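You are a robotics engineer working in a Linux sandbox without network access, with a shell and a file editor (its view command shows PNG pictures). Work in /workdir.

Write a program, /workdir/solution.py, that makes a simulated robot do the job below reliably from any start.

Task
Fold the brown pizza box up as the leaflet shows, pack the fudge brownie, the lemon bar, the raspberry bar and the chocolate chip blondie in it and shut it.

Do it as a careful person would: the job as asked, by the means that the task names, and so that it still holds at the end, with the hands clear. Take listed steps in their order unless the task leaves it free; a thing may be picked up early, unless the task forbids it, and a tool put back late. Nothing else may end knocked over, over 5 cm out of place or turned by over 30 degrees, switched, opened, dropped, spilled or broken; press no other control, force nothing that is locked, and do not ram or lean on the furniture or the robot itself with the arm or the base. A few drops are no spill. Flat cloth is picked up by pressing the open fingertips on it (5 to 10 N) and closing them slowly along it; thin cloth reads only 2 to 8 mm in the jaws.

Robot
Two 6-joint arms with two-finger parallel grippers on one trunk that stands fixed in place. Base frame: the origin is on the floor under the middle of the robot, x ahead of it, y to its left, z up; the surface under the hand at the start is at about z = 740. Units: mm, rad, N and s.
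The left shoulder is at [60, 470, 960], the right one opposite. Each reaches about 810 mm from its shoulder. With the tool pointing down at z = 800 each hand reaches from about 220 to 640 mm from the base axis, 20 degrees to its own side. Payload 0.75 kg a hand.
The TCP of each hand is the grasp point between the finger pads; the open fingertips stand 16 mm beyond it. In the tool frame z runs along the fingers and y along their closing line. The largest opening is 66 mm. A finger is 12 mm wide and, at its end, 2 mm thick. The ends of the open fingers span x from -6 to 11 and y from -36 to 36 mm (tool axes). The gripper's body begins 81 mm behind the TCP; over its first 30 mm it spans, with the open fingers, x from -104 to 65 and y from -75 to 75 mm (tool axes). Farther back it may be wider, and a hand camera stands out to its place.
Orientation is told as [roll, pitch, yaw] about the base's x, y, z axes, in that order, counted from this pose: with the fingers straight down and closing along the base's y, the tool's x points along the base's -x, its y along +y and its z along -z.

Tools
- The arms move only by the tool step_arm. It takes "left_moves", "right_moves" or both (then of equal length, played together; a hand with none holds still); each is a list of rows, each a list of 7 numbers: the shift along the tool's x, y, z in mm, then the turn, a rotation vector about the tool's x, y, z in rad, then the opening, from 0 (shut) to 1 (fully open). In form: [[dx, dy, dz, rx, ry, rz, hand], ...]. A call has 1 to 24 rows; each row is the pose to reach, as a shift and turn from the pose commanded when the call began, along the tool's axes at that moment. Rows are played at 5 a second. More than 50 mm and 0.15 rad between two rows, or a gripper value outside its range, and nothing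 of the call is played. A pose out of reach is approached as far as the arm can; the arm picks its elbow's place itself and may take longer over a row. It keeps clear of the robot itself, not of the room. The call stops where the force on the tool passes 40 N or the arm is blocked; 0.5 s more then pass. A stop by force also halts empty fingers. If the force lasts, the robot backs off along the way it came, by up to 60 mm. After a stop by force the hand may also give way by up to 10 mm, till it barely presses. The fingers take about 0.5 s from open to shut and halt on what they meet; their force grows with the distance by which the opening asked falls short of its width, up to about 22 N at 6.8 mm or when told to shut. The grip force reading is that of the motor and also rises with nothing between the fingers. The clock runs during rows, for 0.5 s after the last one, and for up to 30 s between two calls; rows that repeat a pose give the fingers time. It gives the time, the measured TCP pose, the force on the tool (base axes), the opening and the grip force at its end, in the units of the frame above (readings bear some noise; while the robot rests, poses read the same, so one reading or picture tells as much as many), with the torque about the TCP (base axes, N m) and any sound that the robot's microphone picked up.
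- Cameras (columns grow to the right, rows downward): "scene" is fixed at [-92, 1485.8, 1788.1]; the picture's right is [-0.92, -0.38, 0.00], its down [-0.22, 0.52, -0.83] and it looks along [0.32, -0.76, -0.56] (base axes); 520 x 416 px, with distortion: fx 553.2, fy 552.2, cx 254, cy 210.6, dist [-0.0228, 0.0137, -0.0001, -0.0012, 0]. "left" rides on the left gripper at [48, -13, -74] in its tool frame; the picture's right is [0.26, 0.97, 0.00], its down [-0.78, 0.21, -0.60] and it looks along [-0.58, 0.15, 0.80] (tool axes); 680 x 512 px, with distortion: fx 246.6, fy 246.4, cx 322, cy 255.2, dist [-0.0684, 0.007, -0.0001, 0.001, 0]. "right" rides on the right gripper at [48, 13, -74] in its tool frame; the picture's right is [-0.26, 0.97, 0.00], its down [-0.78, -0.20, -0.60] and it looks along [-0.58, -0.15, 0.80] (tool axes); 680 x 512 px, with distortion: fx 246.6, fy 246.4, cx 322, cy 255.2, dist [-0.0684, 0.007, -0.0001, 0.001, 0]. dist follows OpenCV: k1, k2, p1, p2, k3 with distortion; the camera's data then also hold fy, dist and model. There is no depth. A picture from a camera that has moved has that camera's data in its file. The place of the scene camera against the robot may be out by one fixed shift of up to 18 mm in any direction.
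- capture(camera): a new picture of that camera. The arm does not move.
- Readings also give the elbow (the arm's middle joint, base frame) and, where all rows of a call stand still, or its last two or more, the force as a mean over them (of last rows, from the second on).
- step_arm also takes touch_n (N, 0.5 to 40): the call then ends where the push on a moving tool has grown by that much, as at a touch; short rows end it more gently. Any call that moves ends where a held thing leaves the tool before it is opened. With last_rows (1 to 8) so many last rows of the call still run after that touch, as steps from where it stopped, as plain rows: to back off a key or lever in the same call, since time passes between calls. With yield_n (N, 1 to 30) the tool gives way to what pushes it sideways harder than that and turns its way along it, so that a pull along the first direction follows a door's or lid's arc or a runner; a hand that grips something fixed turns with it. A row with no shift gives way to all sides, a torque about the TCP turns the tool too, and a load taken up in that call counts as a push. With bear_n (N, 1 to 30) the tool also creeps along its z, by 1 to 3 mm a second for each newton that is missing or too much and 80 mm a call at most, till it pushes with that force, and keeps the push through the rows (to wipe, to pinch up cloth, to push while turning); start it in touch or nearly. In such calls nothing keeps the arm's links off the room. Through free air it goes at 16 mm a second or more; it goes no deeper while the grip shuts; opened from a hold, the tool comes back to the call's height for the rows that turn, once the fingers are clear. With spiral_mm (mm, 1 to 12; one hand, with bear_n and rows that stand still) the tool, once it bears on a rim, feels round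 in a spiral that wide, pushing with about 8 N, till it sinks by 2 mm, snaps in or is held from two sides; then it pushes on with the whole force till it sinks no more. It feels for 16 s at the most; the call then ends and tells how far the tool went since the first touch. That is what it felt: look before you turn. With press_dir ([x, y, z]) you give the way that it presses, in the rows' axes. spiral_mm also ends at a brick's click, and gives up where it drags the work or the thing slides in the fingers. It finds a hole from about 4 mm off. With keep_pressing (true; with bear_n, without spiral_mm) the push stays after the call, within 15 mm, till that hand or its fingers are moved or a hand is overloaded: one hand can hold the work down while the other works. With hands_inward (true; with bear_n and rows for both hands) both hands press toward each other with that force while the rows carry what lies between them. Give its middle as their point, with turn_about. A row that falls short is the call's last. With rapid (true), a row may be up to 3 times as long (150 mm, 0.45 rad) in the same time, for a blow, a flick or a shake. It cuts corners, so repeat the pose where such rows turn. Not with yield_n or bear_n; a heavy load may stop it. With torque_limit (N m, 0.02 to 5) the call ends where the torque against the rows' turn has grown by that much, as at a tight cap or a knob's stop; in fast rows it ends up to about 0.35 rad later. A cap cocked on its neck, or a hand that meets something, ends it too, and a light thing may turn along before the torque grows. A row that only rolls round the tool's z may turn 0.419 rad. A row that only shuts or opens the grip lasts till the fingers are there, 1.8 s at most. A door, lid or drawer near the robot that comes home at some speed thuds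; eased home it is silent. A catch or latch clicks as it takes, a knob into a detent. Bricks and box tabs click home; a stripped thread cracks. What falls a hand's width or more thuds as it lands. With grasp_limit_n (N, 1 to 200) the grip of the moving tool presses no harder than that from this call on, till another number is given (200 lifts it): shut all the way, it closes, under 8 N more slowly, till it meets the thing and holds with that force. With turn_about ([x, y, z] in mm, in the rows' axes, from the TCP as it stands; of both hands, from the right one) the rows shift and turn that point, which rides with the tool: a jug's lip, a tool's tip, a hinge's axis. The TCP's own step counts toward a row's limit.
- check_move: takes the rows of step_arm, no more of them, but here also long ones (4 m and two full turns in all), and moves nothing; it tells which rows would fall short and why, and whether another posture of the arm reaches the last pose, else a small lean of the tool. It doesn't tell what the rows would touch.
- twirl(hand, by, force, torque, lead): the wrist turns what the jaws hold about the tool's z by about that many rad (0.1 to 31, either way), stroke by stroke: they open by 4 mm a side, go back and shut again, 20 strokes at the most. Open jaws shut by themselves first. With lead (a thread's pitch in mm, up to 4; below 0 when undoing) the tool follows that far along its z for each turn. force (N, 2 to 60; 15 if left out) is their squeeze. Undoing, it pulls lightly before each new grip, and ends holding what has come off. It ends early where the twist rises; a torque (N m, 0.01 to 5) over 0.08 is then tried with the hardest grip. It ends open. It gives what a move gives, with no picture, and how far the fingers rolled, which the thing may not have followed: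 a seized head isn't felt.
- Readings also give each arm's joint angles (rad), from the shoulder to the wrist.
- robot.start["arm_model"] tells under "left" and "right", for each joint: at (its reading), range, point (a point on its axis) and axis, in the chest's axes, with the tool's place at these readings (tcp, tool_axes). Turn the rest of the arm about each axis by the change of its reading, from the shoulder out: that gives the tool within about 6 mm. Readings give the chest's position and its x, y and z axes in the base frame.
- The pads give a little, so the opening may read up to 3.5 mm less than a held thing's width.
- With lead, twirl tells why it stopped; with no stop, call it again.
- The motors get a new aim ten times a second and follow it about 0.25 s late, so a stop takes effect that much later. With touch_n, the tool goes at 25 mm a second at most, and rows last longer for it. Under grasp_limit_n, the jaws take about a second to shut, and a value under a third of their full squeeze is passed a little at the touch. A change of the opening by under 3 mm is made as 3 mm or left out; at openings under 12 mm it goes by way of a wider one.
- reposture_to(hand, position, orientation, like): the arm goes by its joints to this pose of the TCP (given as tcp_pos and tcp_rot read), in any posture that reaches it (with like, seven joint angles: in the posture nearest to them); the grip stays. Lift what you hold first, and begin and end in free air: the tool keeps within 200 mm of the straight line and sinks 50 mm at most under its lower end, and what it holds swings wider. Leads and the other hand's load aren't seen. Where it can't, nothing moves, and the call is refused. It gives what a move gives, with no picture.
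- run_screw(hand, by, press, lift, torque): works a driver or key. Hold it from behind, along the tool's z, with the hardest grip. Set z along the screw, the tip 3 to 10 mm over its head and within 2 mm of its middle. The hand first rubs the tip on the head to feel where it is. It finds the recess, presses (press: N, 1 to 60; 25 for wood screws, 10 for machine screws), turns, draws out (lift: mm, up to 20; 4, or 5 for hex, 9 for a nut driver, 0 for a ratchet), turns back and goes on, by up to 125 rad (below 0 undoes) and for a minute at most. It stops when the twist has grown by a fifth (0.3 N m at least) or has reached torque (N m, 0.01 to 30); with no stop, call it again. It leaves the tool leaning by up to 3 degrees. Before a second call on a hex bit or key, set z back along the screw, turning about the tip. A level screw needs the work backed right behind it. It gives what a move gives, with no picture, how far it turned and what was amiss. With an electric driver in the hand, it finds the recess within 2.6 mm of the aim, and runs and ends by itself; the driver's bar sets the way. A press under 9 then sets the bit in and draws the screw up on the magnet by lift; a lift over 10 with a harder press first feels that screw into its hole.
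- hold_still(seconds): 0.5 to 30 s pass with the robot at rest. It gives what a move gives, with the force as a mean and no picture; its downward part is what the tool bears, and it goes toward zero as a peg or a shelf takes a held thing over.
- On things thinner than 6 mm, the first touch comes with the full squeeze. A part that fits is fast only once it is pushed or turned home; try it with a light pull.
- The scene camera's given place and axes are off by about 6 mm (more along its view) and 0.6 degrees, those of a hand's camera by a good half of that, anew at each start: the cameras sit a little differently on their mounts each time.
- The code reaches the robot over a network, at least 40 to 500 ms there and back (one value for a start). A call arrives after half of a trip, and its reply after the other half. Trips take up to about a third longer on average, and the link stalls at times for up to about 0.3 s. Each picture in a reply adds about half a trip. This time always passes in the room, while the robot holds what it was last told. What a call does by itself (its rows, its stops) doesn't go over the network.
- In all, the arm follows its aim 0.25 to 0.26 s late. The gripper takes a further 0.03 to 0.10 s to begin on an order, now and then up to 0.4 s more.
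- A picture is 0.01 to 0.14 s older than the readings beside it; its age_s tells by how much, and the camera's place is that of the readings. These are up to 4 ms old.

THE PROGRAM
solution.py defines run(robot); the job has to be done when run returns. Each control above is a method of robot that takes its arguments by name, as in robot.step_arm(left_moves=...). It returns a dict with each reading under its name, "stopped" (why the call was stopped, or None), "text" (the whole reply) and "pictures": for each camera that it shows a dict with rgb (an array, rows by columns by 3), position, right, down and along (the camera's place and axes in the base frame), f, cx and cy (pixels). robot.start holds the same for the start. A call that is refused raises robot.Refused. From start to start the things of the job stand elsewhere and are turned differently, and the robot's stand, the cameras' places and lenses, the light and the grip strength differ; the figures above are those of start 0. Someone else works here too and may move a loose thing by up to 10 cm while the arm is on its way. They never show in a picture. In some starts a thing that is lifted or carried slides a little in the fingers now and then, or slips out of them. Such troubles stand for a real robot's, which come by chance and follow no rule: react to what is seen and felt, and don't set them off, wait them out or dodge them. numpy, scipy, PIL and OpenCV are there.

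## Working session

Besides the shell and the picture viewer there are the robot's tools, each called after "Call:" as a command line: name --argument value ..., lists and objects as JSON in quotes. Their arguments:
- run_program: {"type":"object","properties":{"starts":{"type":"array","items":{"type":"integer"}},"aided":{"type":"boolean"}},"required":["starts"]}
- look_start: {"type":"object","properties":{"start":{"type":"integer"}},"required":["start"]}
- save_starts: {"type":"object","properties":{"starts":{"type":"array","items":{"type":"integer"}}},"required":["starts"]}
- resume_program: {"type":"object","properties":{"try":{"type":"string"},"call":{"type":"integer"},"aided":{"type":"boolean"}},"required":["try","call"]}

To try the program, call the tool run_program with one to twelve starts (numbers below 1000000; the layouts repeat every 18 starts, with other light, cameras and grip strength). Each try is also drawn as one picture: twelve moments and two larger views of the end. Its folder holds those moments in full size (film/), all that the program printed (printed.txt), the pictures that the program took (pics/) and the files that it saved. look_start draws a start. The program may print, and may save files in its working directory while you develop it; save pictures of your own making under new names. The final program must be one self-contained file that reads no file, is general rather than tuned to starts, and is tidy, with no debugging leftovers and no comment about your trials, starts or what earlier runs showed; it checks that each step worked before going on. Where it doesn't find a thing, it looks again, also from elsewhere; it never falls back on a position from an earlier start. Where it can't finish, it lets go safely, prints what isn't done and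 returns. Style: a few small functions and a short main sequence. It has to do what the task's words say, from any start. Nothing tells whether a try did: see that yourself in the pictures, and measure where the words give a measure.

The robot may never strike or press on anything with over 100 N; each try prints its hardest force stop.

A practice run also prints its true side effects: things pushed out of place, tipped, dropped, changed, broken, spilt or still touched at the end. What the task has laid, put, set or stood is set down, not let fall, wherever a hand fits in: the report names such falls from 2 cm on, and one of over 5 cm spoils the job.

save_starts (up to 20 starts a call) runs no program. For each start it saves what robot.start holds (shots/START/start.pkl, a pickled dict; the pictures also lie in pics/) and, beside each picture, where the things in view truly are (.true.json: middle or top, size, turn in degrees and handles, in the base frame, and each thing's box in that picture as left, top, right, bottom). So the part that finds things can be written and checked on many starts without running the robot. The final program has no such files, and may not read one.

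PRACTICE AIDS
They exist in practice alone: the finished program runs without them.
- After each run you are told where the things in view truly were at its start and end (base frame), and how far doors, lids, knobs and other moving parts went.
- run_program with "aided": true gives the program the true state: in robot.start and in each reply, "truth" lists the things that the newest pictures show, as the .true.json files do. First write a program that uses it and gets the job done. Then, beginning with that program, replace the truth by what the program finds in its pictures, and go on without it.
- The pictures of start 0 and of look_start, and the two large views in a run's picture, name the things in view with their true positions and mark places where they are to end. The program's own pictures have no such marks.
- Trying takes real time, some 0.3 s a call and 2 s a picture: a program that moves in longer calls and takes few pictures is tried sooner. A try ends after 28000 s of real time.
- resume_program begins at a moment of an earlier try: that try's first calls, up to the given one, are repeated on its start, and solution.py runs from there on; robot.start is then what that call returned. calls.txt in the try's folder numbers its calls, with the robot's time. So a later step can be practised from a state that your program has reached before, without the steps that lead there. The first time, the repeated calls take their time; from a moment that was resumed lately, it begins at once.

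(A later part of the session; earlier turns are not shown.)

View /workdir/v/a.png

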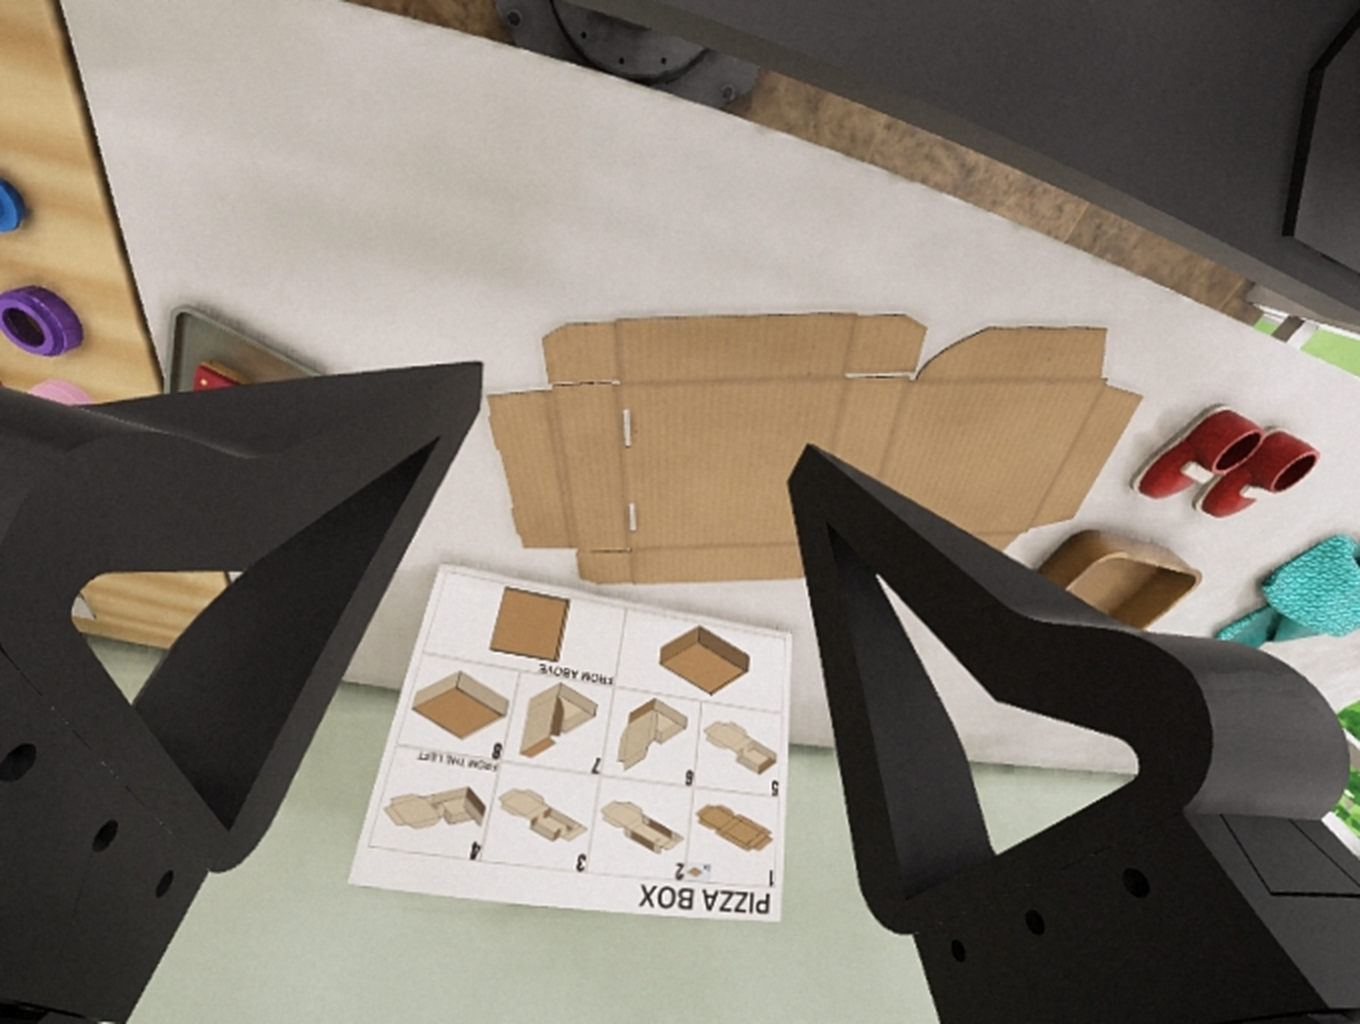

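View /workdir/v/b.png

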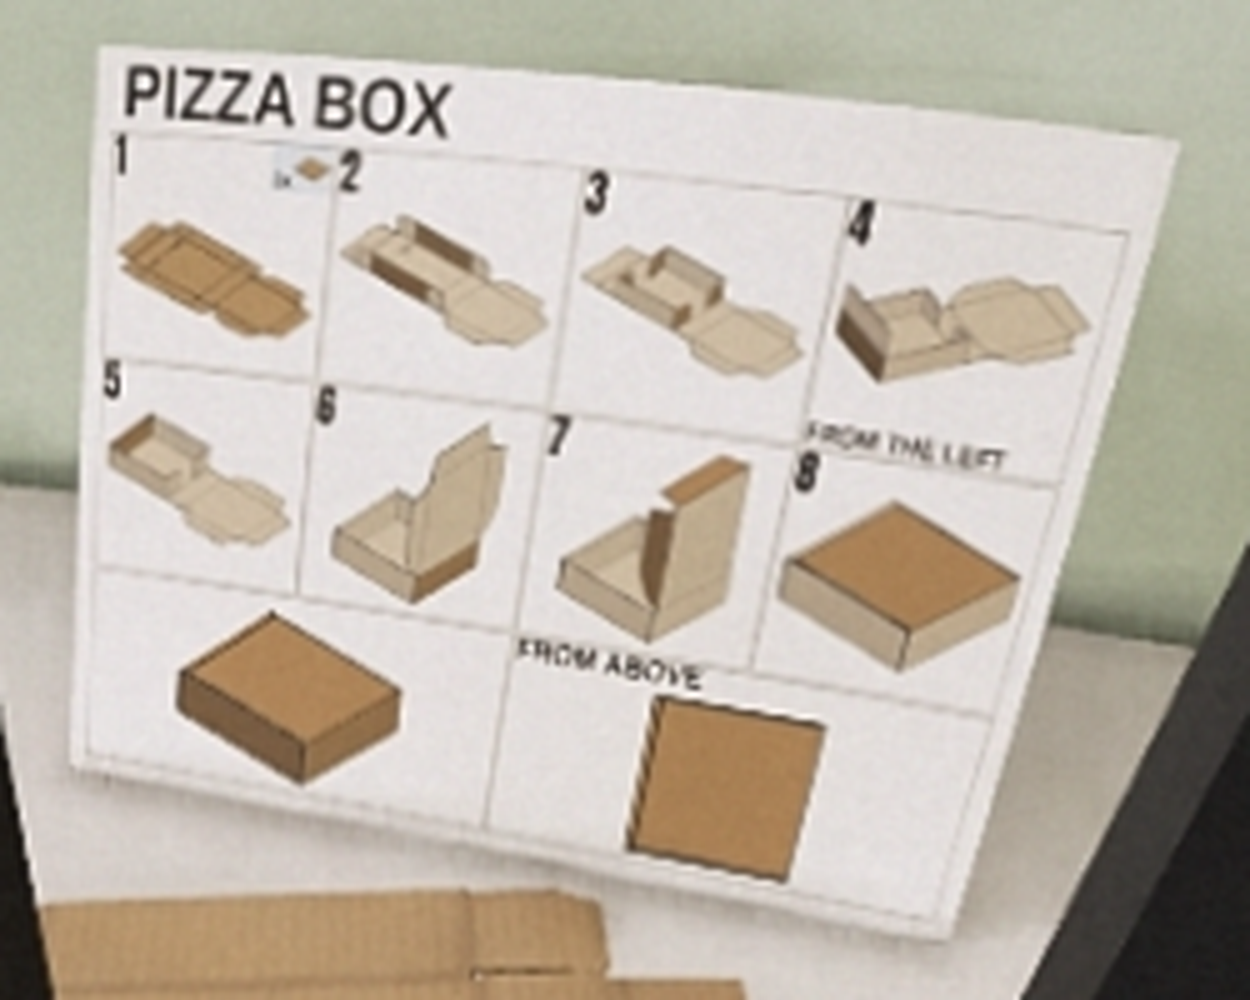

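View /workdir/v/sc0.png

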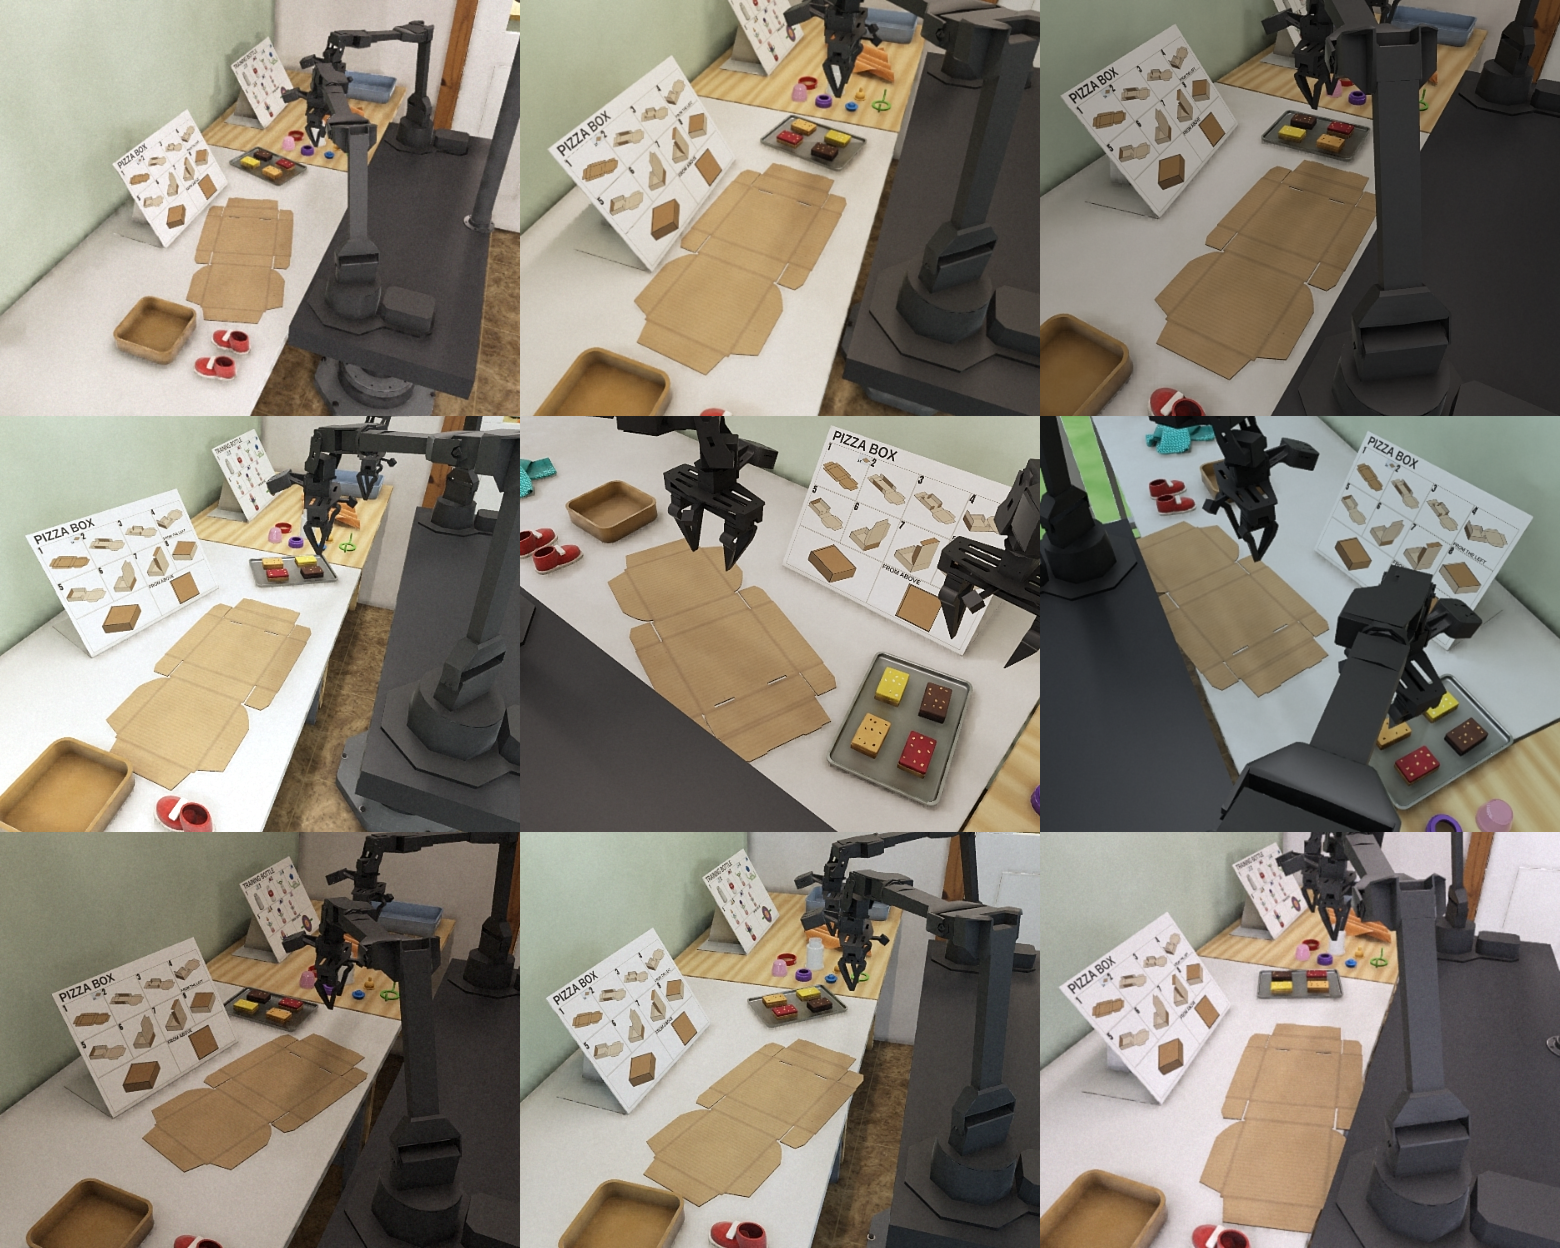

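View /workdir/v/sc1.png

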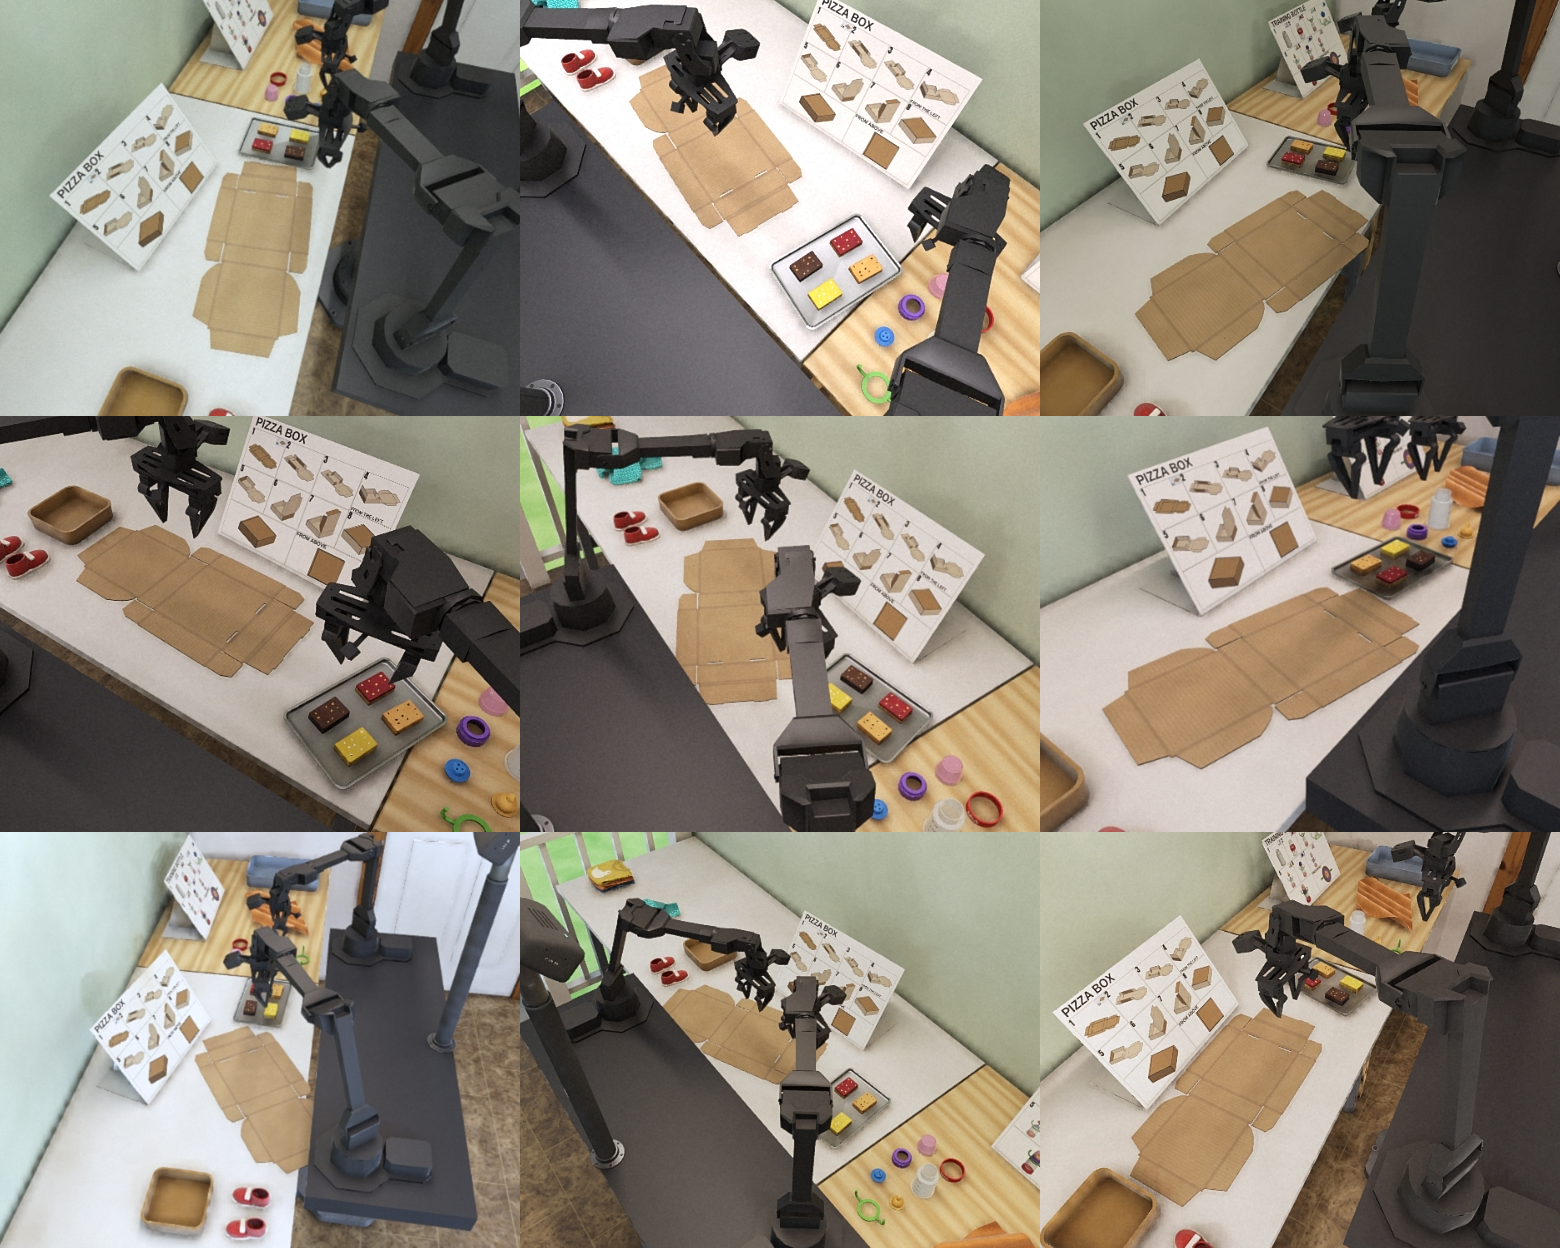

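```bash
cd /workdir; python3 -c "
import json,numpy as np,pickle
from collections import defaultdict
A=defaultdict(list)
for i in range(18):
    d={}
    for c in ['scene','left','right']:
        for t in json.load(open(f'/workdir/shots/{i}/pics/000_{c}.true.json'))['things']: d[t['name']]=t
    b=d['brown pizza box']; a=np.radians(b['yaw']); R=np.array([[np.cos(a),-np.sin(a),0],[np.sin(a),np.cos(a),0],[0,0,1]])
    for n,t in d.items():
        if 'pivot' in t:
            A[n].append(np.r_[R.T@(np.array(t['centre'])-b['centre']),R.T@(np.array(t['pivot'])-b['centre']),R.T@np.array(t['axis']),t['now'],t['shut_open'],(R.T@(np.array(t['handles'][0])-b['centre'])) if 'handles' in t else [0,0,0]])
    s=pickle.load(open(f'shots/{i}/start.pkl','rb'))
    print(i,b['centre'],b['yaw'],s['left_tcp_pos'],s['right_tcp_pos'],s['chest position'],s['arm_model']['left']['point'][1],s['pictures']['scene']['position'],s['pictures']['scene']['rgb'].shape,s['pictures']['left']['rgb'].shape,s['pictures']['left']['f'],s['pictures']['right']['f'])
np.set_printoptions(precision=1,suppress=True,linewidth=200)
for n,v in A.items(): print(n,len(v),np.mean(v,0))
"; python3 -c "
import importlib.metadata as m
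print([(d.name,d.version) for d in m.distributions()])"; which gcc g++ cc clang
```

```text
0 [458.0, 199.0, 741.0] 17.0 [281.3, 70.0, 1057.9] [308.2, -174.6, 1076.0] [0.2, 0.1, 959.9] [60.0, 470.0, 0.0] [ -92.  1485.8 1788.1] (416, 520, 3) (512, 680, 3) 246.6 246.6
1 [425.0, 276.0, 741.0] -5.0 [309.8, 172.2, 1052.3] [350.5, -48.3, 1005.7] [0.0, -0.0, 959.9] [60.0, 470.0, 0.0] [ 160.7  957.  1422.6] (416, 520, 3) (512, 680, 3) 246.6 246.6
2 [360.0, 124.0, 741.0] 1.0 [348.3, 62.3, 1006.4] [340.4, -243.3, 1043.6] [-0.0, -0.0, 960.0] [60.0, 470.0, 0.0] [  22.9  760.1 1369.6] (416, 520, 3) (512, 680, 3) 246.6 246.6
3 [510.0, 313.0, 741.0] -3.0 [358.4, 215.7, 1007.6] [321.2, -148.6, 1011.2] [-0.1, -0.0, 960.2] [60.0, 470.0, 0.0] [ 202.2  990.2 1357.2] (416, 520, 3) (512, 680, 3) 246.6 246.6
4 [355.0, 160.0, 741.0] -21.0 [325.2, 140.1, 1004.6] [393.0, -227.8, 1023.7] [-0.0, -0.1, 959.9] [60.0, 470.0, 0.0] [ -83.6 -320.4 1465.7] (416, 520, 3) (512, 680, 3) 246.6 246.6
5 [328.0, 285.0, 741.0] 12.0 [325.6, 140.2, 1055.6] [384.1, -164.8, 976.2] [0.0, -0.1, 960.1] [60.0, 470.0, 0.0] [ 119.1 -458.6 1511.4] (416, 520, 3) (512, 680, 3) 246.6 246.6
6 [442.0, 93.0, 741.0] -19.0 [346.3, 72.0, 977.2] [361.0, -211.9, 1038.7] [-0.1, 0.1, 959.9] [60.0, 470.0, 0.0] [  13.2 1104.7 1522.9] (416, 520, 3) (512, 680, 3) 246.6 246.6
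7 [458.0, 196.0, 741.0] -18.0 [320.1, 151.6, 1025.7] [431.1, -232.7, 990.1] [0.1, 0.1, 960.0] [60.0, 470.0, 0.0] [ 191.2 1198.8 1515. ] (416, 520, 3) (512, 680, 3) 246.6 246.6
8 [341.0, 155.0, 741.0] 11.0 [287.5, 38.3, 1055.9] [453.1, -325.8, 977.5] [-0.0, -0.1, 960.0] [60.0, 470.0, 0.0] [  92.2  869.6 1366.9] (416, 520, 3) (512, 680, 3) 246.6 246.6
9 [458.0, 213.0, 741.0] 10.0 [321.7, 147.5, 1009.8] [379.5, -175.2, 967.9] [-0.1, 0.1, 960.0] [60.0, 470.0, 0.0] [ 324.8  713.9 1616.8] (416, 520, 3) (512, 680, 3) 246.6 246.6
10 [411.0, 228.0, 741.0] -10.0 [327.6, 135.4, 1061.0] [476.1, -300.6, 971.0] [-0.1, -0.0, 960.0] [60.0, 470.0, 0.0] [  83.8 -308.1 1649.4] (416, 520, 3) (512, 680, 3) 246.6 246.6
11 [395.0, 150.0, 741.0] -17.0 [275.4, 92.2, 1055.1] [321.3, -149.4, 1064.3] [-0.0, -0.0, 960.0] [60.0, 470.0, 0.0] [  53.5  704.7 1467.8] (416, 520, 3) (512, 680, 3) 246.6 246.6
12 [507.0, 284.0, 741.0] -3.0 [407.3, 259.5, 1040.9] [330.3, -127.1, 1013.1] [-0.1, -0.0, 959.9] [60.0, 470.0, 0.0] [ -89.8 -204.2 1531.6] (416, 520, 3) (512, 680, 3) 246.6 246.6
13 [359.0, 304.0, 741.0] -27.0 [451.2, 328.6, 1015.9] [284.6, -56.5, 1064.2] [0.0, 0.1, 960.0] [60.0, 470.0, 0.0] [ -62.9 -523.9 1750.2] (416, 520, 3) (512, 680, 3) 246.6 246.6
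14 [396.0, 294.0, 741.0] -14.0 [340.3, 243.0, 1051.6] [352.5, -28.2, 995.9] [0.0, -0.0, 959.9] [60.0, 470.0, 0.0] [ -42.6  907.6 1327.7] (416, 520, 3) (512, 680, 3) 246.6 246.6
15 [384.0, 136.0, 741.0] 34.0 [342.8, 88.8, 1043.6] [338.9, -245.5, 1028.4] [0.1, -0.1, 959.9] [60.0, 470.0, 0.0] [ 207.8 1318.9 2060.8] (416, 520, 3) (512, 680, 3) 246.6 246.6
16 [399.0, 158.0, 741.0] 25.0 [341.2, 95.4, 1007.1] [314.5, -163.2, 1073.4] [0.1, -0.1, 960.0] [60.0, 470.0, 0.0] [-280.2 -834.4 2117.9] (416, 520, 3) (512, 680, 3) 246.6 246.6
17 [560.0, 300.0, 741.0] -1.0 [459.6, 286.1, 994.9] [272.3, -99.9, 1070.2] [-0.1, 0.0, 959.9] [60.0, 470.0, 0.0] [ 153.3  828.2 1536.5] (416, 520, 3) (512, 680, 3) 246.6 246.6
brown pizza box left front ear 16 [-118.2 -122.3    0.  -118.8  -93.     0.    -1.     0.     0.     0.    90.     0.  -107.6 -145.1    0. ]
brown pizza box left side 15 [-118.1    0.3    0.   -91.3    0.2    0.     0.     1.     0.     0.    90.     0.     0.     0.     0. ]
brown pizza box front wall 18 [  -0.2 -123.3    0.    -0.1  -96.5    0.    -1.     0.     0.     0.    90.     0.     0.     0.     0. ]
brown pizza box left back ear 13 [-117.7  122.7    0.  -118.7   93.4    0.     1.    -0.     0.     0.    90.     0.  -107.2  145.2    0. ]
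brown pizza box wall top 16 [  -0.2 -153.3    0.    -0.1 -149.6    0.    -1.     0.     0.     0.    90.     0.     0.     0.     0. ]
brown pizza box inner wall 15 [  -0.1 -182.6    0.     0.  -156.3    0.    -1.     0.     0.     0.    90.     0.    -0.1 -200.7    0. ]
brown pizza box back wall 10 [  0.1 123.1   0.    0.   96.7   0.    1.   -0.    0.    0.   90.    0.    0.    0.    0. ]
brown pizza box right front ear 9 [ 118.  -122.7    0.   118.7  -93.2    0.    -1.     0.     0.     0.    90.     0.   113.9 -145.2    0. ]
brown pizza box right side 9 [118.3   0.1   0.   91.5   0.1   0.   -0.   -1.    0.    0.   90.    0.    0.    0.    0. ]
brown pizza box right back ear 2 [118.2 122.6   0.  119.2  93.3   0.    1.    0.    0.    0.   90.    0.  114.1 145.4   0. ]
brown pizza box right lid wing 1 [109.1 244.1   0.   88.1 241.3   0.   -0.   -1.    0.    0.   90.    0.  125.1 256.8   0. ]
brown pizza box lid 1 [  0.9 240.6   0.    1.1 149.8   0.    1.   -0.    0.    0.   90.    0.    0.    0.    0. ]
[('opencv-python-headless', '4.12.0.88'), ('PyOpenGL', '3.1.10'), ('scipy', '1.16.1'), ('pillow', '12.3.0'), ('fsspec', '2024.12.0'), ('numpy', '2.3.5'), ('absl-py', '2.2.2'), ('glfw', '2.10.0'), ('mujoco', '3.10.0'), ('etils', '1.12.0'), ('typing_extensions', '4.15.0'), ('importlib_resources', '6.4.4'), ('zipp', '3.21.0')]which: no gcc in (/usr/local/sbin:/usr/local/bin:/usr/sbin:/usr/bin:/sbin:/bin)
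which: no g++ in (/usr/local/sbin:/usr/local/bin:/usr/sbin:/usr/bin:/sbin:/bin)
which: no cc in (/usr/local/sbin:/usr/local/bin:/usr/sbin:/usr/bin:/sbin:/bin)
which: no clang in (/usr/local/sbin:/usr/local/bin:/usr/sbin:/usr/bin:/sbin:/bin)
```

```bash
cd /workdir; cat > solution.py <<'EOF'
import numpy as np, inspect, time
from scipy.spatial.transform import Rotation as Rot
R0=np.diag([-1.,1,-1])
def rot_of(rpy): return Rot.from_euler('xyz',rpy).as_matrix()@R0
def run(robot):
    print([a for a in dir(robot) if not a.startswith('_')])
    s=robot.start
    print(s.keys())
    for t in s.get('truth',[]): print(t)
    p=np.array(s['left_tcp_pos']); R=rot_of(s['left_tcp_rot'])
    def go(p,R,p1,R1,n):
        rows=[]
        rv=Rot.from_matrix(R.T@R1).as_rotvec(); d=R.T@(p1-p)
        for k in range(1,n+1): rows.append([*(d*k/n),*(rv*k/n),1.0])
        r=robot.step_arm(left_moves=[[float(x) for x in r] for r in rows])
        print('target',p1,Rot.from_matrix(R1@R0.T).as_euler('xyz'))
        print(r['text']); print({k:(v if k not in('pictures','text','truth') else list(v) if k=='pictures' else len(v)) for k,v in r.items()})
        return p1,R1
    p,R=go(p,R,np.array([470,160,950.]),rot_of([0,0,0]),8)
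    r=robot.capture(camera='left'); print(r['text']); print(r.keys())
    p,R=go(p,R,np.array([420,250,950.]),rot_of([0,0.55,0]),8)
    r=robot.capture(camera='left')
    p,R=go(p,R,np.array([400,420,950.]),rot_of([0,0.55,0]),8)
    r=robot.capture(camera='left')
    p,R=go(p,R,np.array([400,100,850.]),rot_of([0,0.55,0]),10)
    r=robot.capture(camera='left')
    r=robot.check_move(left_moves=[[0,0,50,0,0,0,1],[-500,0,50,0,0,0,1]]); print(r)
    r=robot.hold_still(seconds=1); print(r['text'])
    r=robot.capture(camera='scene')
    for t in r.get('truth',[]): print(t)
EOF
```

```text
(no output)
```

Call:
run_program --starts '[0]' --aided true

```text
start 0: the program ran to its end; ended at 14 s after 11 calls; force stops 0; side effects: none; picture: runs/002_start0/film.png
truly, at the start (base frame, mm): brown pizza box middle [458.0, 199.0, 741.0], turned 17.0 degrees; fudge brownie middle [595.0, -283.0, 754.0], turned 74.0 degrees; brown pizza box inside top [457.0, 201.0, 743.0], turned 17.0 degrees; lemon bar middle [619.0, -213.0, 754.0], turned 72.0 degrees; raspberry bar middle [491.0, -247.0, 754.0], turned 70.0 degrees; chocolate chip blondie middle [515.0, -177.0, 754.0], turned 68.0 degrees; brown pizza box left front ear middle [380.0, 48.0, 741.0], turned to -0.0 degrees (shut 90.0, open 0.0); brown pizza box left side middle [345.0, 165.0, 741.0], turned to 0.0 degrees (shut 90.0, open 0.0); brown pizza box front wall middle [493.0, 81.0, 741.0], turned to -0.0 degrees (shut 90.0, open 0.0); brown pizza box left back ear middle [309.0, 282.0, 741.0], turned to 0.0 degrees (shut 90.0, open 0.0); brown pizza box wall top middle [502.0, 52.0, 741.0], turned to -0.0 degrees (shut 90.0, open 0.0); brown pizza box inner wall middle [510.0,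 24.0, 741.0], turned to -0.0 degrees (shut 90.0, open 0.0); air vent middle [360.0, -395.0, 751.0], turned -90.0 degrees; bottle collar middle [450.0, -395.0, 752.0], turned -90.0 degrees; small baking sheet middle [555.0, -230.0, 746.0], turned 71.0 degrees; brown pizza box back wall middle [422.0, 317.0, 741.0], turned to -0.0 degrees (shut 90.0, open 0.0)
truly, at the end (base frame, mm): brown pizza box middle [458.0, 199.0, 741.0], turned 17.0 degrees; fudge brownie middle [595.0, -283.0, 754.0], turned 74.0 degrees; brown pizza box inside top [457.0, 201.0, 743.0], turned 17.0 degrees; lemon bar middle [619.0, -213.0, 754.0], turned 72.0 degrees; raspberry bar middle [491.0, -247.0, 754.0], turned 70.0 degrees; chocolate chip blondie middle [515.0, -177.0, 754.0], turned 68.0 degrees; brown pizza box left front ear middle [380.0, 48.0, 741.0], turned to -0.0 degrees (shut 90.0, open 0.0); brown pizza box left side middle [345.0, 165.0, 741.0], turned to 0.0 degrees (shut 90.0, open 0.0); brown pizza box front wall middle [493.0, 81.0, 741.0], turned to -0.0 degrees (shut 90.0, open 0.0); brown pizza box wall top middle [502.0, 52.0, 741.0], turned to -0.0 degrees (shut 90.0, open 0.0); brown pizza box inner wall middle [510.0, 24.0, 741.0], turned to -0.0 degrees (shut 90.0, open 0.0); brown pizza box right front ear middle [606.0, 116.0, 741.0], turned to -0.0 degrees (shut 90.0, open 0.0); brown pizza box left back ear middle [309.0, 282.0, 741.0], turned to 0.0 degrees (shut 90.0, open 0.0); brown pizza box right side middle [571.0, 233.0, 741.0], turned to 0.0 degrees (shut 90.0, open 0.0); brown pizza box back wall middle [422.0, 317.0, 741.0], turned to -0.0 degrees (shut 90.0, open 0.0); brown pizza box right back ear middle [535.0, 350.0, 741.0], turned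 to 0.0 degrees (shut 90.0, open 0.0)
truly, parts that move: brown pizza box left front ear turns from 90 (shut) to 0 (open) degrees: -0 at the start, -0 to -0 on the way, -0 at the end; brown pizza box left side turns from 90 (shut) to 0 (open) degrees: 0 at the start, 0 to 0 on the way, 0 at the end; brown pizza box front wall turns from 90 (shut) to 0 (open) degrees: -0 at the start, -0 to -0 on the way, -0 at the end; brown pizza box left back ear turns from 90 (shut) to 0 (open) degrees: 0 at the start, 0 to 0 on the way, 0 at the end; brown pizza box wall top turns from 90 (shut) to 0 (open) degrees: -0 at the start, -0 to -0 on the way, -0 at the end; brown pizza box inner wall turns from 90 (shut) to 0 (open) degrees: -0 at the start, -0 to -0 on the way, -0 at the end; brown pizza box back wall turns from 90 (shut) to 0 (open) degrees: -0 at the start, -0 to -0 on the way, -0 at the end; brown pizza box right side turns from 90 (shut) to 0 (open) degrees: 0 at the start, 0 to 0 on the way, 0 at the end
{'name': 'lemon bar', 'centre': [619.0, -213.0, 754.0], 'size': [42.0, 64.0, 20.0], 'yaw': 72.0, 'tilt': 0, 'foot_top_z': [744.0, 764.0]}
{'name': 'raspberry bar', 'centre': [491.0, -247.0, 754.0], 'size': [42.0, 64.0, 20.0], 'yaw': 70.0, 'tilt': 0, 'foot_top_z': [744.0, 764.0]}
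{'name': 'chocolate chip blondie', 'centre': [515.0, -177.0, 754.0], 'size': [42.0, 64.0, 20.0], 'yaw': 68.0, 'tilt': 0, 'foot_top_z': [744.0, 764.0]}
{'name': 'brown pizza box left front ear', 'centre': [380.0, 48.0, 741.0], 'handles': [[397.0, 29.0, 741.0]], 'moves': 'turns', 'axis': [-0.96, -0.29, 0.0], 'pivot': [371.0, 76.0, 741.0], 'now': -0.0, 'shut_open': [90.0, 0.0]}
{'name': 'brown pizza box left side', 'centre': [345.0, 165.0, 741.0], 'moves': 'turns', 'axis': [-0.29, 0.96, 0.0], 'pivot': [370.0, 173.0, 741.0], 'now': 0.0, 'shut_open': [90.0, 0.0]}
{'name': 'brown pizza box front wall', 'centre': [493.0, 81.0, 741.0], 'moves': 'turns', 'axis': [-0.96, -0.29, 0.0], 'pivot': [486.0, 107.0, 741.0], 'now': -0.0, 'shut_open': [90.0, 0.0]}
{'name': 'brown pizza box wall top', 'centre': [502.0, 52.0, 741.0], 'moves': 'turns', 'axis': [-0.96, -0.29, 0.0], 'pivot': [501.0, 56.0, 741.0], 'now': -0.0, 'shut_open': [90.0, 0.0]}
{'name': 'brown pizza box inner wall', 'centre': [510.0, 24.0, 741.0], 'handles': [[516.0, 7.0, 741.0]], 'moves': 'turns', 'axis': [-0.96, -0.29, 0.0], 'pivot': [503.0, 49.0, 741.0], 'now': -0.0, 'shut_open': [90.0, 0.0]}
{'name': 'brown pizza box right front ear', 'centre': [606.0, 116.0, 741.0], 'handles': [[609.0, 93.0, 741.0]], 'moves': 'turns', 'axis': [-0.96, -0.29, 0.0], 'pivot': [598.0, 144.0, 741.0], 'now': -0.0, 'shut_open': [90.0, 0.0]}
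{'name': 'brown pizza box left back ear', 'centre': [309.0, 282.0, 741.0], 'handles': [[313.0, 307.0, 741.0]], 'moves': 'turns', 'axis': [0.96, 0.29, 0.0], 'pivot': [317.0, 254.0, 741.0], 'now': 0.0, 'shut_open': [90.0, 0.0]}
{'name': 'brown pizza box right side', 'centre': [571.0, 233.0, 741.0], 'moves': 'turns', 'axis': [0.29, -0.96, 0.0], 'pivot': [545.0, 225.0, 741.0], 'now': 0.0, 'shut_open': [90.0, 0.0]}
{'name': 'brown pizza box back wall', 'centre': [422.0, 317.0, 741.0], 'moves': 'turns', 'axis': [0.96, 0.29, 0.0], 'pivot': [430.0, 292.0, 741.0], 'now': -0.0, 'shut_open': [90.0, 0.0]}
{'name': 'brown pizza box right back ear', 'centre': [535.0, 350.0, 741.0], 'handles': [[525.0, 371.0, 741.0]], 'moves': 'turns', 'axis': [0.96, 0.29, 0.0], 'pivot': [545.0, 323.0, 741.0], 'now': 0.0, 'shut_open': [90.0, 0.0]}
```

```bash
cd /workdir; ls -R runs/002_start0; cat runs/002_start0/calls.txt; grep -v "^{'name" runs/002_start0/printed.txt | cut -c1-900 | head -120
```

```text
runs/002_start0:
calls.txt
film
film.png
pics
printed.txt
solution.py

runs/002_start0/film:
00_0s.png
01_0s.png
02_5s.png
03_5s.png
04_5s.png
05_11s.png
06_11s.png
07_14s.png
08_14s.png
09_14s.png
10_14s.png
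11_14s.png

runs/002_start0/pics:
000_left.json
000_left.png
000_right.json
000_right.png
000_scene.json
000_scene.png
002_left.json
002_left.png
005_left.json
005_left.png
007_left.json
007_left.png
010_left.json
010_left.png
013_scene.json
013_scene.png
1 2.3 s step_arm
2 2.5 s capture
3 5.0 s step_arm
4 5.3 s capture
5 7.8 s step_arm
6 8.0 s capture
7 10.9 s step_arm
8 11.2 s capture
9 11.5 s check_move
10 13.3 s hold_still
11 13.5 s capture
['Refused', 'start']
dict_keys(['stopped', 'text', 'time_s', 'left_tcp_pos', 'left_tcp_rot', 'left_contact_force', 'left_moment', 'left_finger_gap', 'left_grasp_force', 'left_joint angles', 'left_elbow', 'right_tcp_pos', 'right_tcp_rot', 'right_contact_force', 'right_moment', 'right_finger_gap', 'right_grasp_force', 'right_joint angles', 'right_elbow', 'chest position', 'chest axes', 'truth', 'pictures', 'arm_model'])
target [470. 160. 950.] [0. 0. 0.]
time_s: 2.3
left_tcp_pos: [464.1, 162.2, 952.9]
left_tcp_rot: [0.0, 0.009, 0.003]
left_contact_force: [-3.9, 4.0, -1.4]
left_moment: [0.06, 0.1, 0.01]
left_finger_gap: 66.0
left_grasp_force: 0.0
left_joint angles: [0.649, 0.564, 0.0, 1.105, 0.005, 1.482, 0.651]
left_elbow: [227.9, 343.1, 1182.0]
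right_tcp_pos: [308.3, -174.5, 1076.1]
right_tcp_rot: [-0.007, 0.005, 0.0]
right_contact_force: [-0.5, -0.6, -0.4]
right_moment: [-0.02, 0.0, 0.01]
right_finger_gap: 66.0
right_grasp_force: 0.0
right_joint angles: [0.873, 0.098, 0.0, 1.395, 0.0, 1.658, 0.871]
right_elbow: [117.2, -401.9, 1252.8]
left joints allow a turn about the tool's z of: [3.665, -2.269]
chest position: [0.2, 0.1, 959.9]
chest axes: [[1.0, 0.0, 0.0], [0.0, 1.0, 0.0], [0.0, 0.0, 1.0]]
{'stopped': None, 'text': 755, 'time_s': 2.3, 'left_tcp_pos': [464.1, 162.2, 952.9], 'left_tcp_rot': [0.0, 0.009, 0.003], 'left_contact_force': [-3.9, 4.0, -1.4], 'left_moment': [0.06, 0.1, 0.01], 'left_finger_gap': 66.0, 'left_grasp_force': 0.0, 'left_joint angles': [0.649, 0.564, 0.0, 1.105, 0.005, 1.482, 0.651], 'left_elbow': [227.9, 343.1, 1182.0], 'right_tcp_pos': [308.3, -174.5, 1076.1], 'right_tcp_rot': [-0.007, 0.005, 0.0], 'right_contact_force': [-0.5, -0.6, -0.4], 'right_moment': [-0.02, 0.0, 0.01], 'right_finger_gap': 66.0, 'right_grasp_force': 0.0, 'right_joint angles': [0.873, 0.098, 0.0, 1.395, 0.0, 1.658, 0.871], 'right_elbow': [117.2, -401.9, 1252.8], "left joints allow a turn about the tool's z of": [3.665, -2.269], 'chest position': [0.2, 0.1, 959.9], 'chest axes': [[1.0, 0.0, 0.0], [0.0, 1.0, 0.0], [0.0, 0.0, 1.0]], 'truth': 16, 'pictures': []}
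taken
dict_keys(['stopped', 'text', 'taken', 'truth', 'pictures'])
target [420. 250. 950.] [0.   0.55 0.  ]
time_s: 5.0
left_tcp_pos: [421.8, 247.4, 955.9]
left_tcp_rot: [-0.014, 0.531, -0.003]
left_contact_force: [-0.3, -0.8, 0.7]
left_moment: [-0.03, -0.09, 0.01]
left_finger_gap: 66.0
left_grasp_force: 0.0
left_joint angles: [0.443, 0.592, 0.0, 1.14, 0.243, 1.887, 0.463]
left_elbow: [256.0, 377.1, 1176.0]
right_tcp_pos: [308.3, -174.5, 1076.2]
right_tcp_rot: [-0.007, 0.005, 0.0]
right_contact_force: [-0.2, -1.1, 0.9]
right_moment: [-0.03, 0.01, 0.02]
right_finger_gap: 66.0
right_grasp_force: 0.1
right_joint angles: [0.873, 0.098, 0.0, 1.395, 0.0, 1.658, 0.871]
right_elbow: [117.2, -401.9, 1252.8]
left joints allow a turn about the tool's z of: [3.491, -2.443]
chest position: [0.2, 0.1, 959.9]
chest axes: [[1.0, 0.0, 0.0], [0.0, 1.0, 0.0], [0.0, 0.0, 1.0]]
{'stopped': None, 'text': 761, 'time_s': 5.0, 'left_tcp_pos': [421.8, 247.4, 955.9], 'left_tcp_rot': [-0.014, 0.531, -0.003], 'left_contact_force': [-0.3, -0.8, 0.7], 'left_moment': [-0.03, -0.09, 0.01], 'left_finger_gap': 66.0, 'left_grasp_force': 0.0, 'left_joint angles': [0.443, 0.592, 0.0, 1.14, 0.243, 1.887, 0.463], 'left_elbow': [256.0, 377.1, 1176.0], 'right_tcp_pos': [308.3, -174.5, 1076.2], 'right_tcp_rot': [-0.007, 0.005, 0.0], 'right_contact_force': [-0.2, -1.1, 0.9], 'right_moment': [-0.03, 0.01, 0.02], 'right_finger_gap': 66.0, 'right_grasp_force': 0.1, 'right_joint angles': [0.873, 0.098, 0.0, 1.395, 0.0, 1.658, 0.871], 'right_elbow': [117.2, -401.9, 1252.8], "left joints allow a turn about the tool's z of": [3.491, -2.443], 'chest position': [0.2, 0.1, 959.9], 'chest axes': [[1.0, 0.0, 0.0], [0.0, 1.0, 0.0], [0.0, 0.0, 1.0]], 'truth': 16, 'pictures': []}
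target [400. 420. 950.] [0.   0.55 0.  ]
time_s: 7.8
left_tcp_pos: [400.5, 417.2, 940.3]
left_tcp_rot: [-0.016, 0.579, -0.005]
left_contact_force: [4.3, 0.1, 0.5]
left_moment: [-0.03, 0.08, -0.01]
left_finger_gap: 66.0
left_grasp_force: 0.0
left_joint angles: [0.112, 0.401, 0.0, 1.529, 0.075, 1.787, 0.105]
left_elbow: [230.9, 451.1, 1213.2]
right_tcp_pos: [308.3, -174.4, 1076.2]
right_tcp_rot: [-0.007, 0.005, 0.0]
right_contact_force: [-0.2, -0.1, 0.5]
right_moment: [0.0, 0.01, 0.0]
right_finger_gap: 66.0
right_grasp_force: 0.0
right_joint angles: [0.873, 0.098, 0.0, 1.395, 0.0, 1.658, 0.871]
right_elbow: [117.2, -401.9, 1252.8]
left joints allow a turn about the tool's z of: [3.142, -2.967]
chest position: [0.2, 0.1, 959.9]
chest axes: [[1.0, 0.0, 0.0], [0.0, 1.0, 0.0], [0.0, 0.0, 1.0]]
{'stopped': None, 'text': 757, 'time_s': 7.8, 'left_tcp_pos': [400.5, 417.2, 940.3], 'left_tcp_rot': [-0.016, 0.579, -0.005], 'left_contact_force': [4.3, 0.1, 0.5], 'left_moment': [-0.03, 0.08, -0.01], 'left_finger_gap': 66.0, 'left_grasp_force': 0.0, 'left_joint angles': [0.112, 0.401, 0.0, 1.529, 0.075, 1.787, 0.105], 'left_elbow': [230.9, 451.1, 1213.2], 'right_tcp_pos': [308.3, -174.4, 1076.2], 'right_tcp_rot': [-0.007, 0.005, 0.0], 'right_contact_force': [-0.2, -0.1, 0.5], 'right_moment': [0.0, 0.01, 0.0], 'right_finger_gap': 66.0, 'right_grasp_force': 0.0, 'right_joint angles': [0.873, 0.098, 0.0, 1.395, 0.0, 1.658, 0.871], 'right_elbow': [117.2, -401.9, 1252.8], "left joints allow a turn about the tool's z of": [3.142, -2.967], 'chest position': [0.2, 0.1, 959.9], 'chest axes': [[1.0, 0.0, 0.0], [0.0, 1.0, 0.0], [0.0, 0.0, 1.0]], 'truth': 16, 'pictures': []}
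target [400. 100. 850.] [0.   0.55 0.  ]
time_s: 10.9
left_tcp_pos: [401.6, 100.8, 854.5]
left_tcp_rot: [-0.007, 0.548, -0.002]
left_contact_force: [-6.0, 3.9, 1.1]
left_moment: [-0.08, -0.09, 0.04]
left_finger_gap: 66.0
left_grasp_force: 0.0
left_joint angles: [0.689, 0.983, 0.0, 0.761, 0.354, 1.819, 0.703]
left_elbow: [278.0, 290.1, 1077.2]
right_tcp_pos: [308.4, -174.4, 1076.2]
right_tcp_rot: [-0.007, 0.005, 0.0]
right_contact_force: [0.1, 0.0, 0.1]
right_moment: [0.05, 0.03, 0.03]
right_finger_gap: 66.0
right_grasp_force: 0.0
right_joint angles: [0.873, 0.098, 0.0, 1.395, 0.0, 1.658, 0.871]
right_elbow: [117.2, -401.9, 1252.8]
left joints allow a turn about the tool's z of: [3.665, -2.269]
chest position: [0.2, 0.1, 959.9]
chest axes: [[1.0, 0.0, 0.0], [0.0, 1.0, 0.0], [0.0, 0.0, 1.0]]
{'stopped': None, 'text': 759, 'time_s': 10.9, 'left_tcp_pos': [401.6, 100.8, 854.5], 'left_tcp_rot': [-0.007, 0.548, -0.002], 'left_contact_force': [-6.0, 3.9, 1.1], 'left_moment': [-0.08, -0.09, 0.04], 'left_finger_gap': 66.0, 'left_grasp_force': 0.0, 'left_joint angles': [0.689, 0.983, 0.0, 0.761, 0.354, 1.819, 0.703], 'left_elbow': [278.0, 290.1, 1077.2], 'right_tcp_pos': [308.4, -174.4, 1076.2], 'right_tcp_rot': [-0.007, 0.005, 0.0], 'right_contact_force': [0.1, 0.0, 0.1], 'right_moment': [0.05, 0.03, 0.03], 'right_finger_gap': 66.0, 'right_grasp_force': 0.0, 'right_joint angles': [0.873, 0.098, 0.0, 1.395, 0.0, 1.658, 0.871], 'right_elbow': [117.2, -401.9, 1252.8], "left joints allow a turn about the tool's z of": [3.665, -2.269], 'chest position': [0.2, 0.1, 959.9], 'chest axes': [[1.0, 0.0, 0.0], [0.0, 1.0, 0.0], [0.0, 0.0, 1.0]], 'truth': 16, 'pictures': []}
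{'stopped': None, 'text': 'left hand would fall short: row 2 (row 2: joint 2 at its end (1 is at the shoulder); short by 440.0 mm and 0.0 rad; no clear posture reaches the last pose from here)', 'left hand would fall short': 'row 2 (row 2: joint 2 at its end (1 is at the shoulder); short by 440.0 mm and 0.0 rad; no clear posture reaches the last pose from here)', 'truth': [{'name': 'brown pizza box', 'centre': [458.0, 199.0, 741.0], 'size': [183.0, 193.0, 3.0], 'yaw': 17.0, 'tilt': 0, 'foot_top_z': [740.0, 743.0]}, {'name': 'fudge brownie', 'centre': [595.0, -283.0, 754.0], 'size': [42.0, 64.0, 20.0], 'yaw': 74.0, 'tilt': 0, 'foot_top_z': [744.0, 764.0]}, {'name': 'brown pizza box inside', 'top': [457.0, 201.0, 743.0], 'size': [156.0, 156.0], 'yaw': 17.0}, {'name': 'lemon bar', 'centre': [619.0, -213.0, 754.0], 'size': [42.0, 64.0, 20.0], 'yaw': 72.0, 'tilt': 0, 'foot_top_z': [744.0, 764
time_s: 13.3
left_tcp_pos: [402.4, 99.1, 853.8]
left_tcp_rot: [-0.009, 0.546, -0.003]
left_contact_force: [-5.5, 4.3, -0.1]
left_mean force: [-5.83, 5.06, 0.17]
left_moment: [-0.08, -0.06, 0.06]
left_finger_gap: 66.0
left_grasp_force: 0.0
left_joint angles: [0.691, 0.99, 0.0, 0.749, 0.356, 1.822, 0.705]
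left_elbow: [278.0, 289.1, 1075.0]
right_tcp_pos: [308.4, -174.4, 1076.2]
right_tcp_rot: [-0.007, 0.005, 0.0]
right_contact_force: [-0.6, 0.5, -0.2]
right_mean force: [-0.19, -0.1, 0.0]
right_moment: [0.0, 0.01, -0.01]
right_finger_gap: 66.0
right_grasp_force: 0.1
right_joint angles: [0.873, 0.098, 0.0, 1.395, 0.0, 1.658, 0.871]
right_elbow: [117.2, -401.9, 1252.8]
chest position: [0.2, 0.1, 959.9]
chest axes: [[1.0, 0.0, 0.0], [0.0, 1.0, 0.0], [0.0, 0.0, 1.0]]
```

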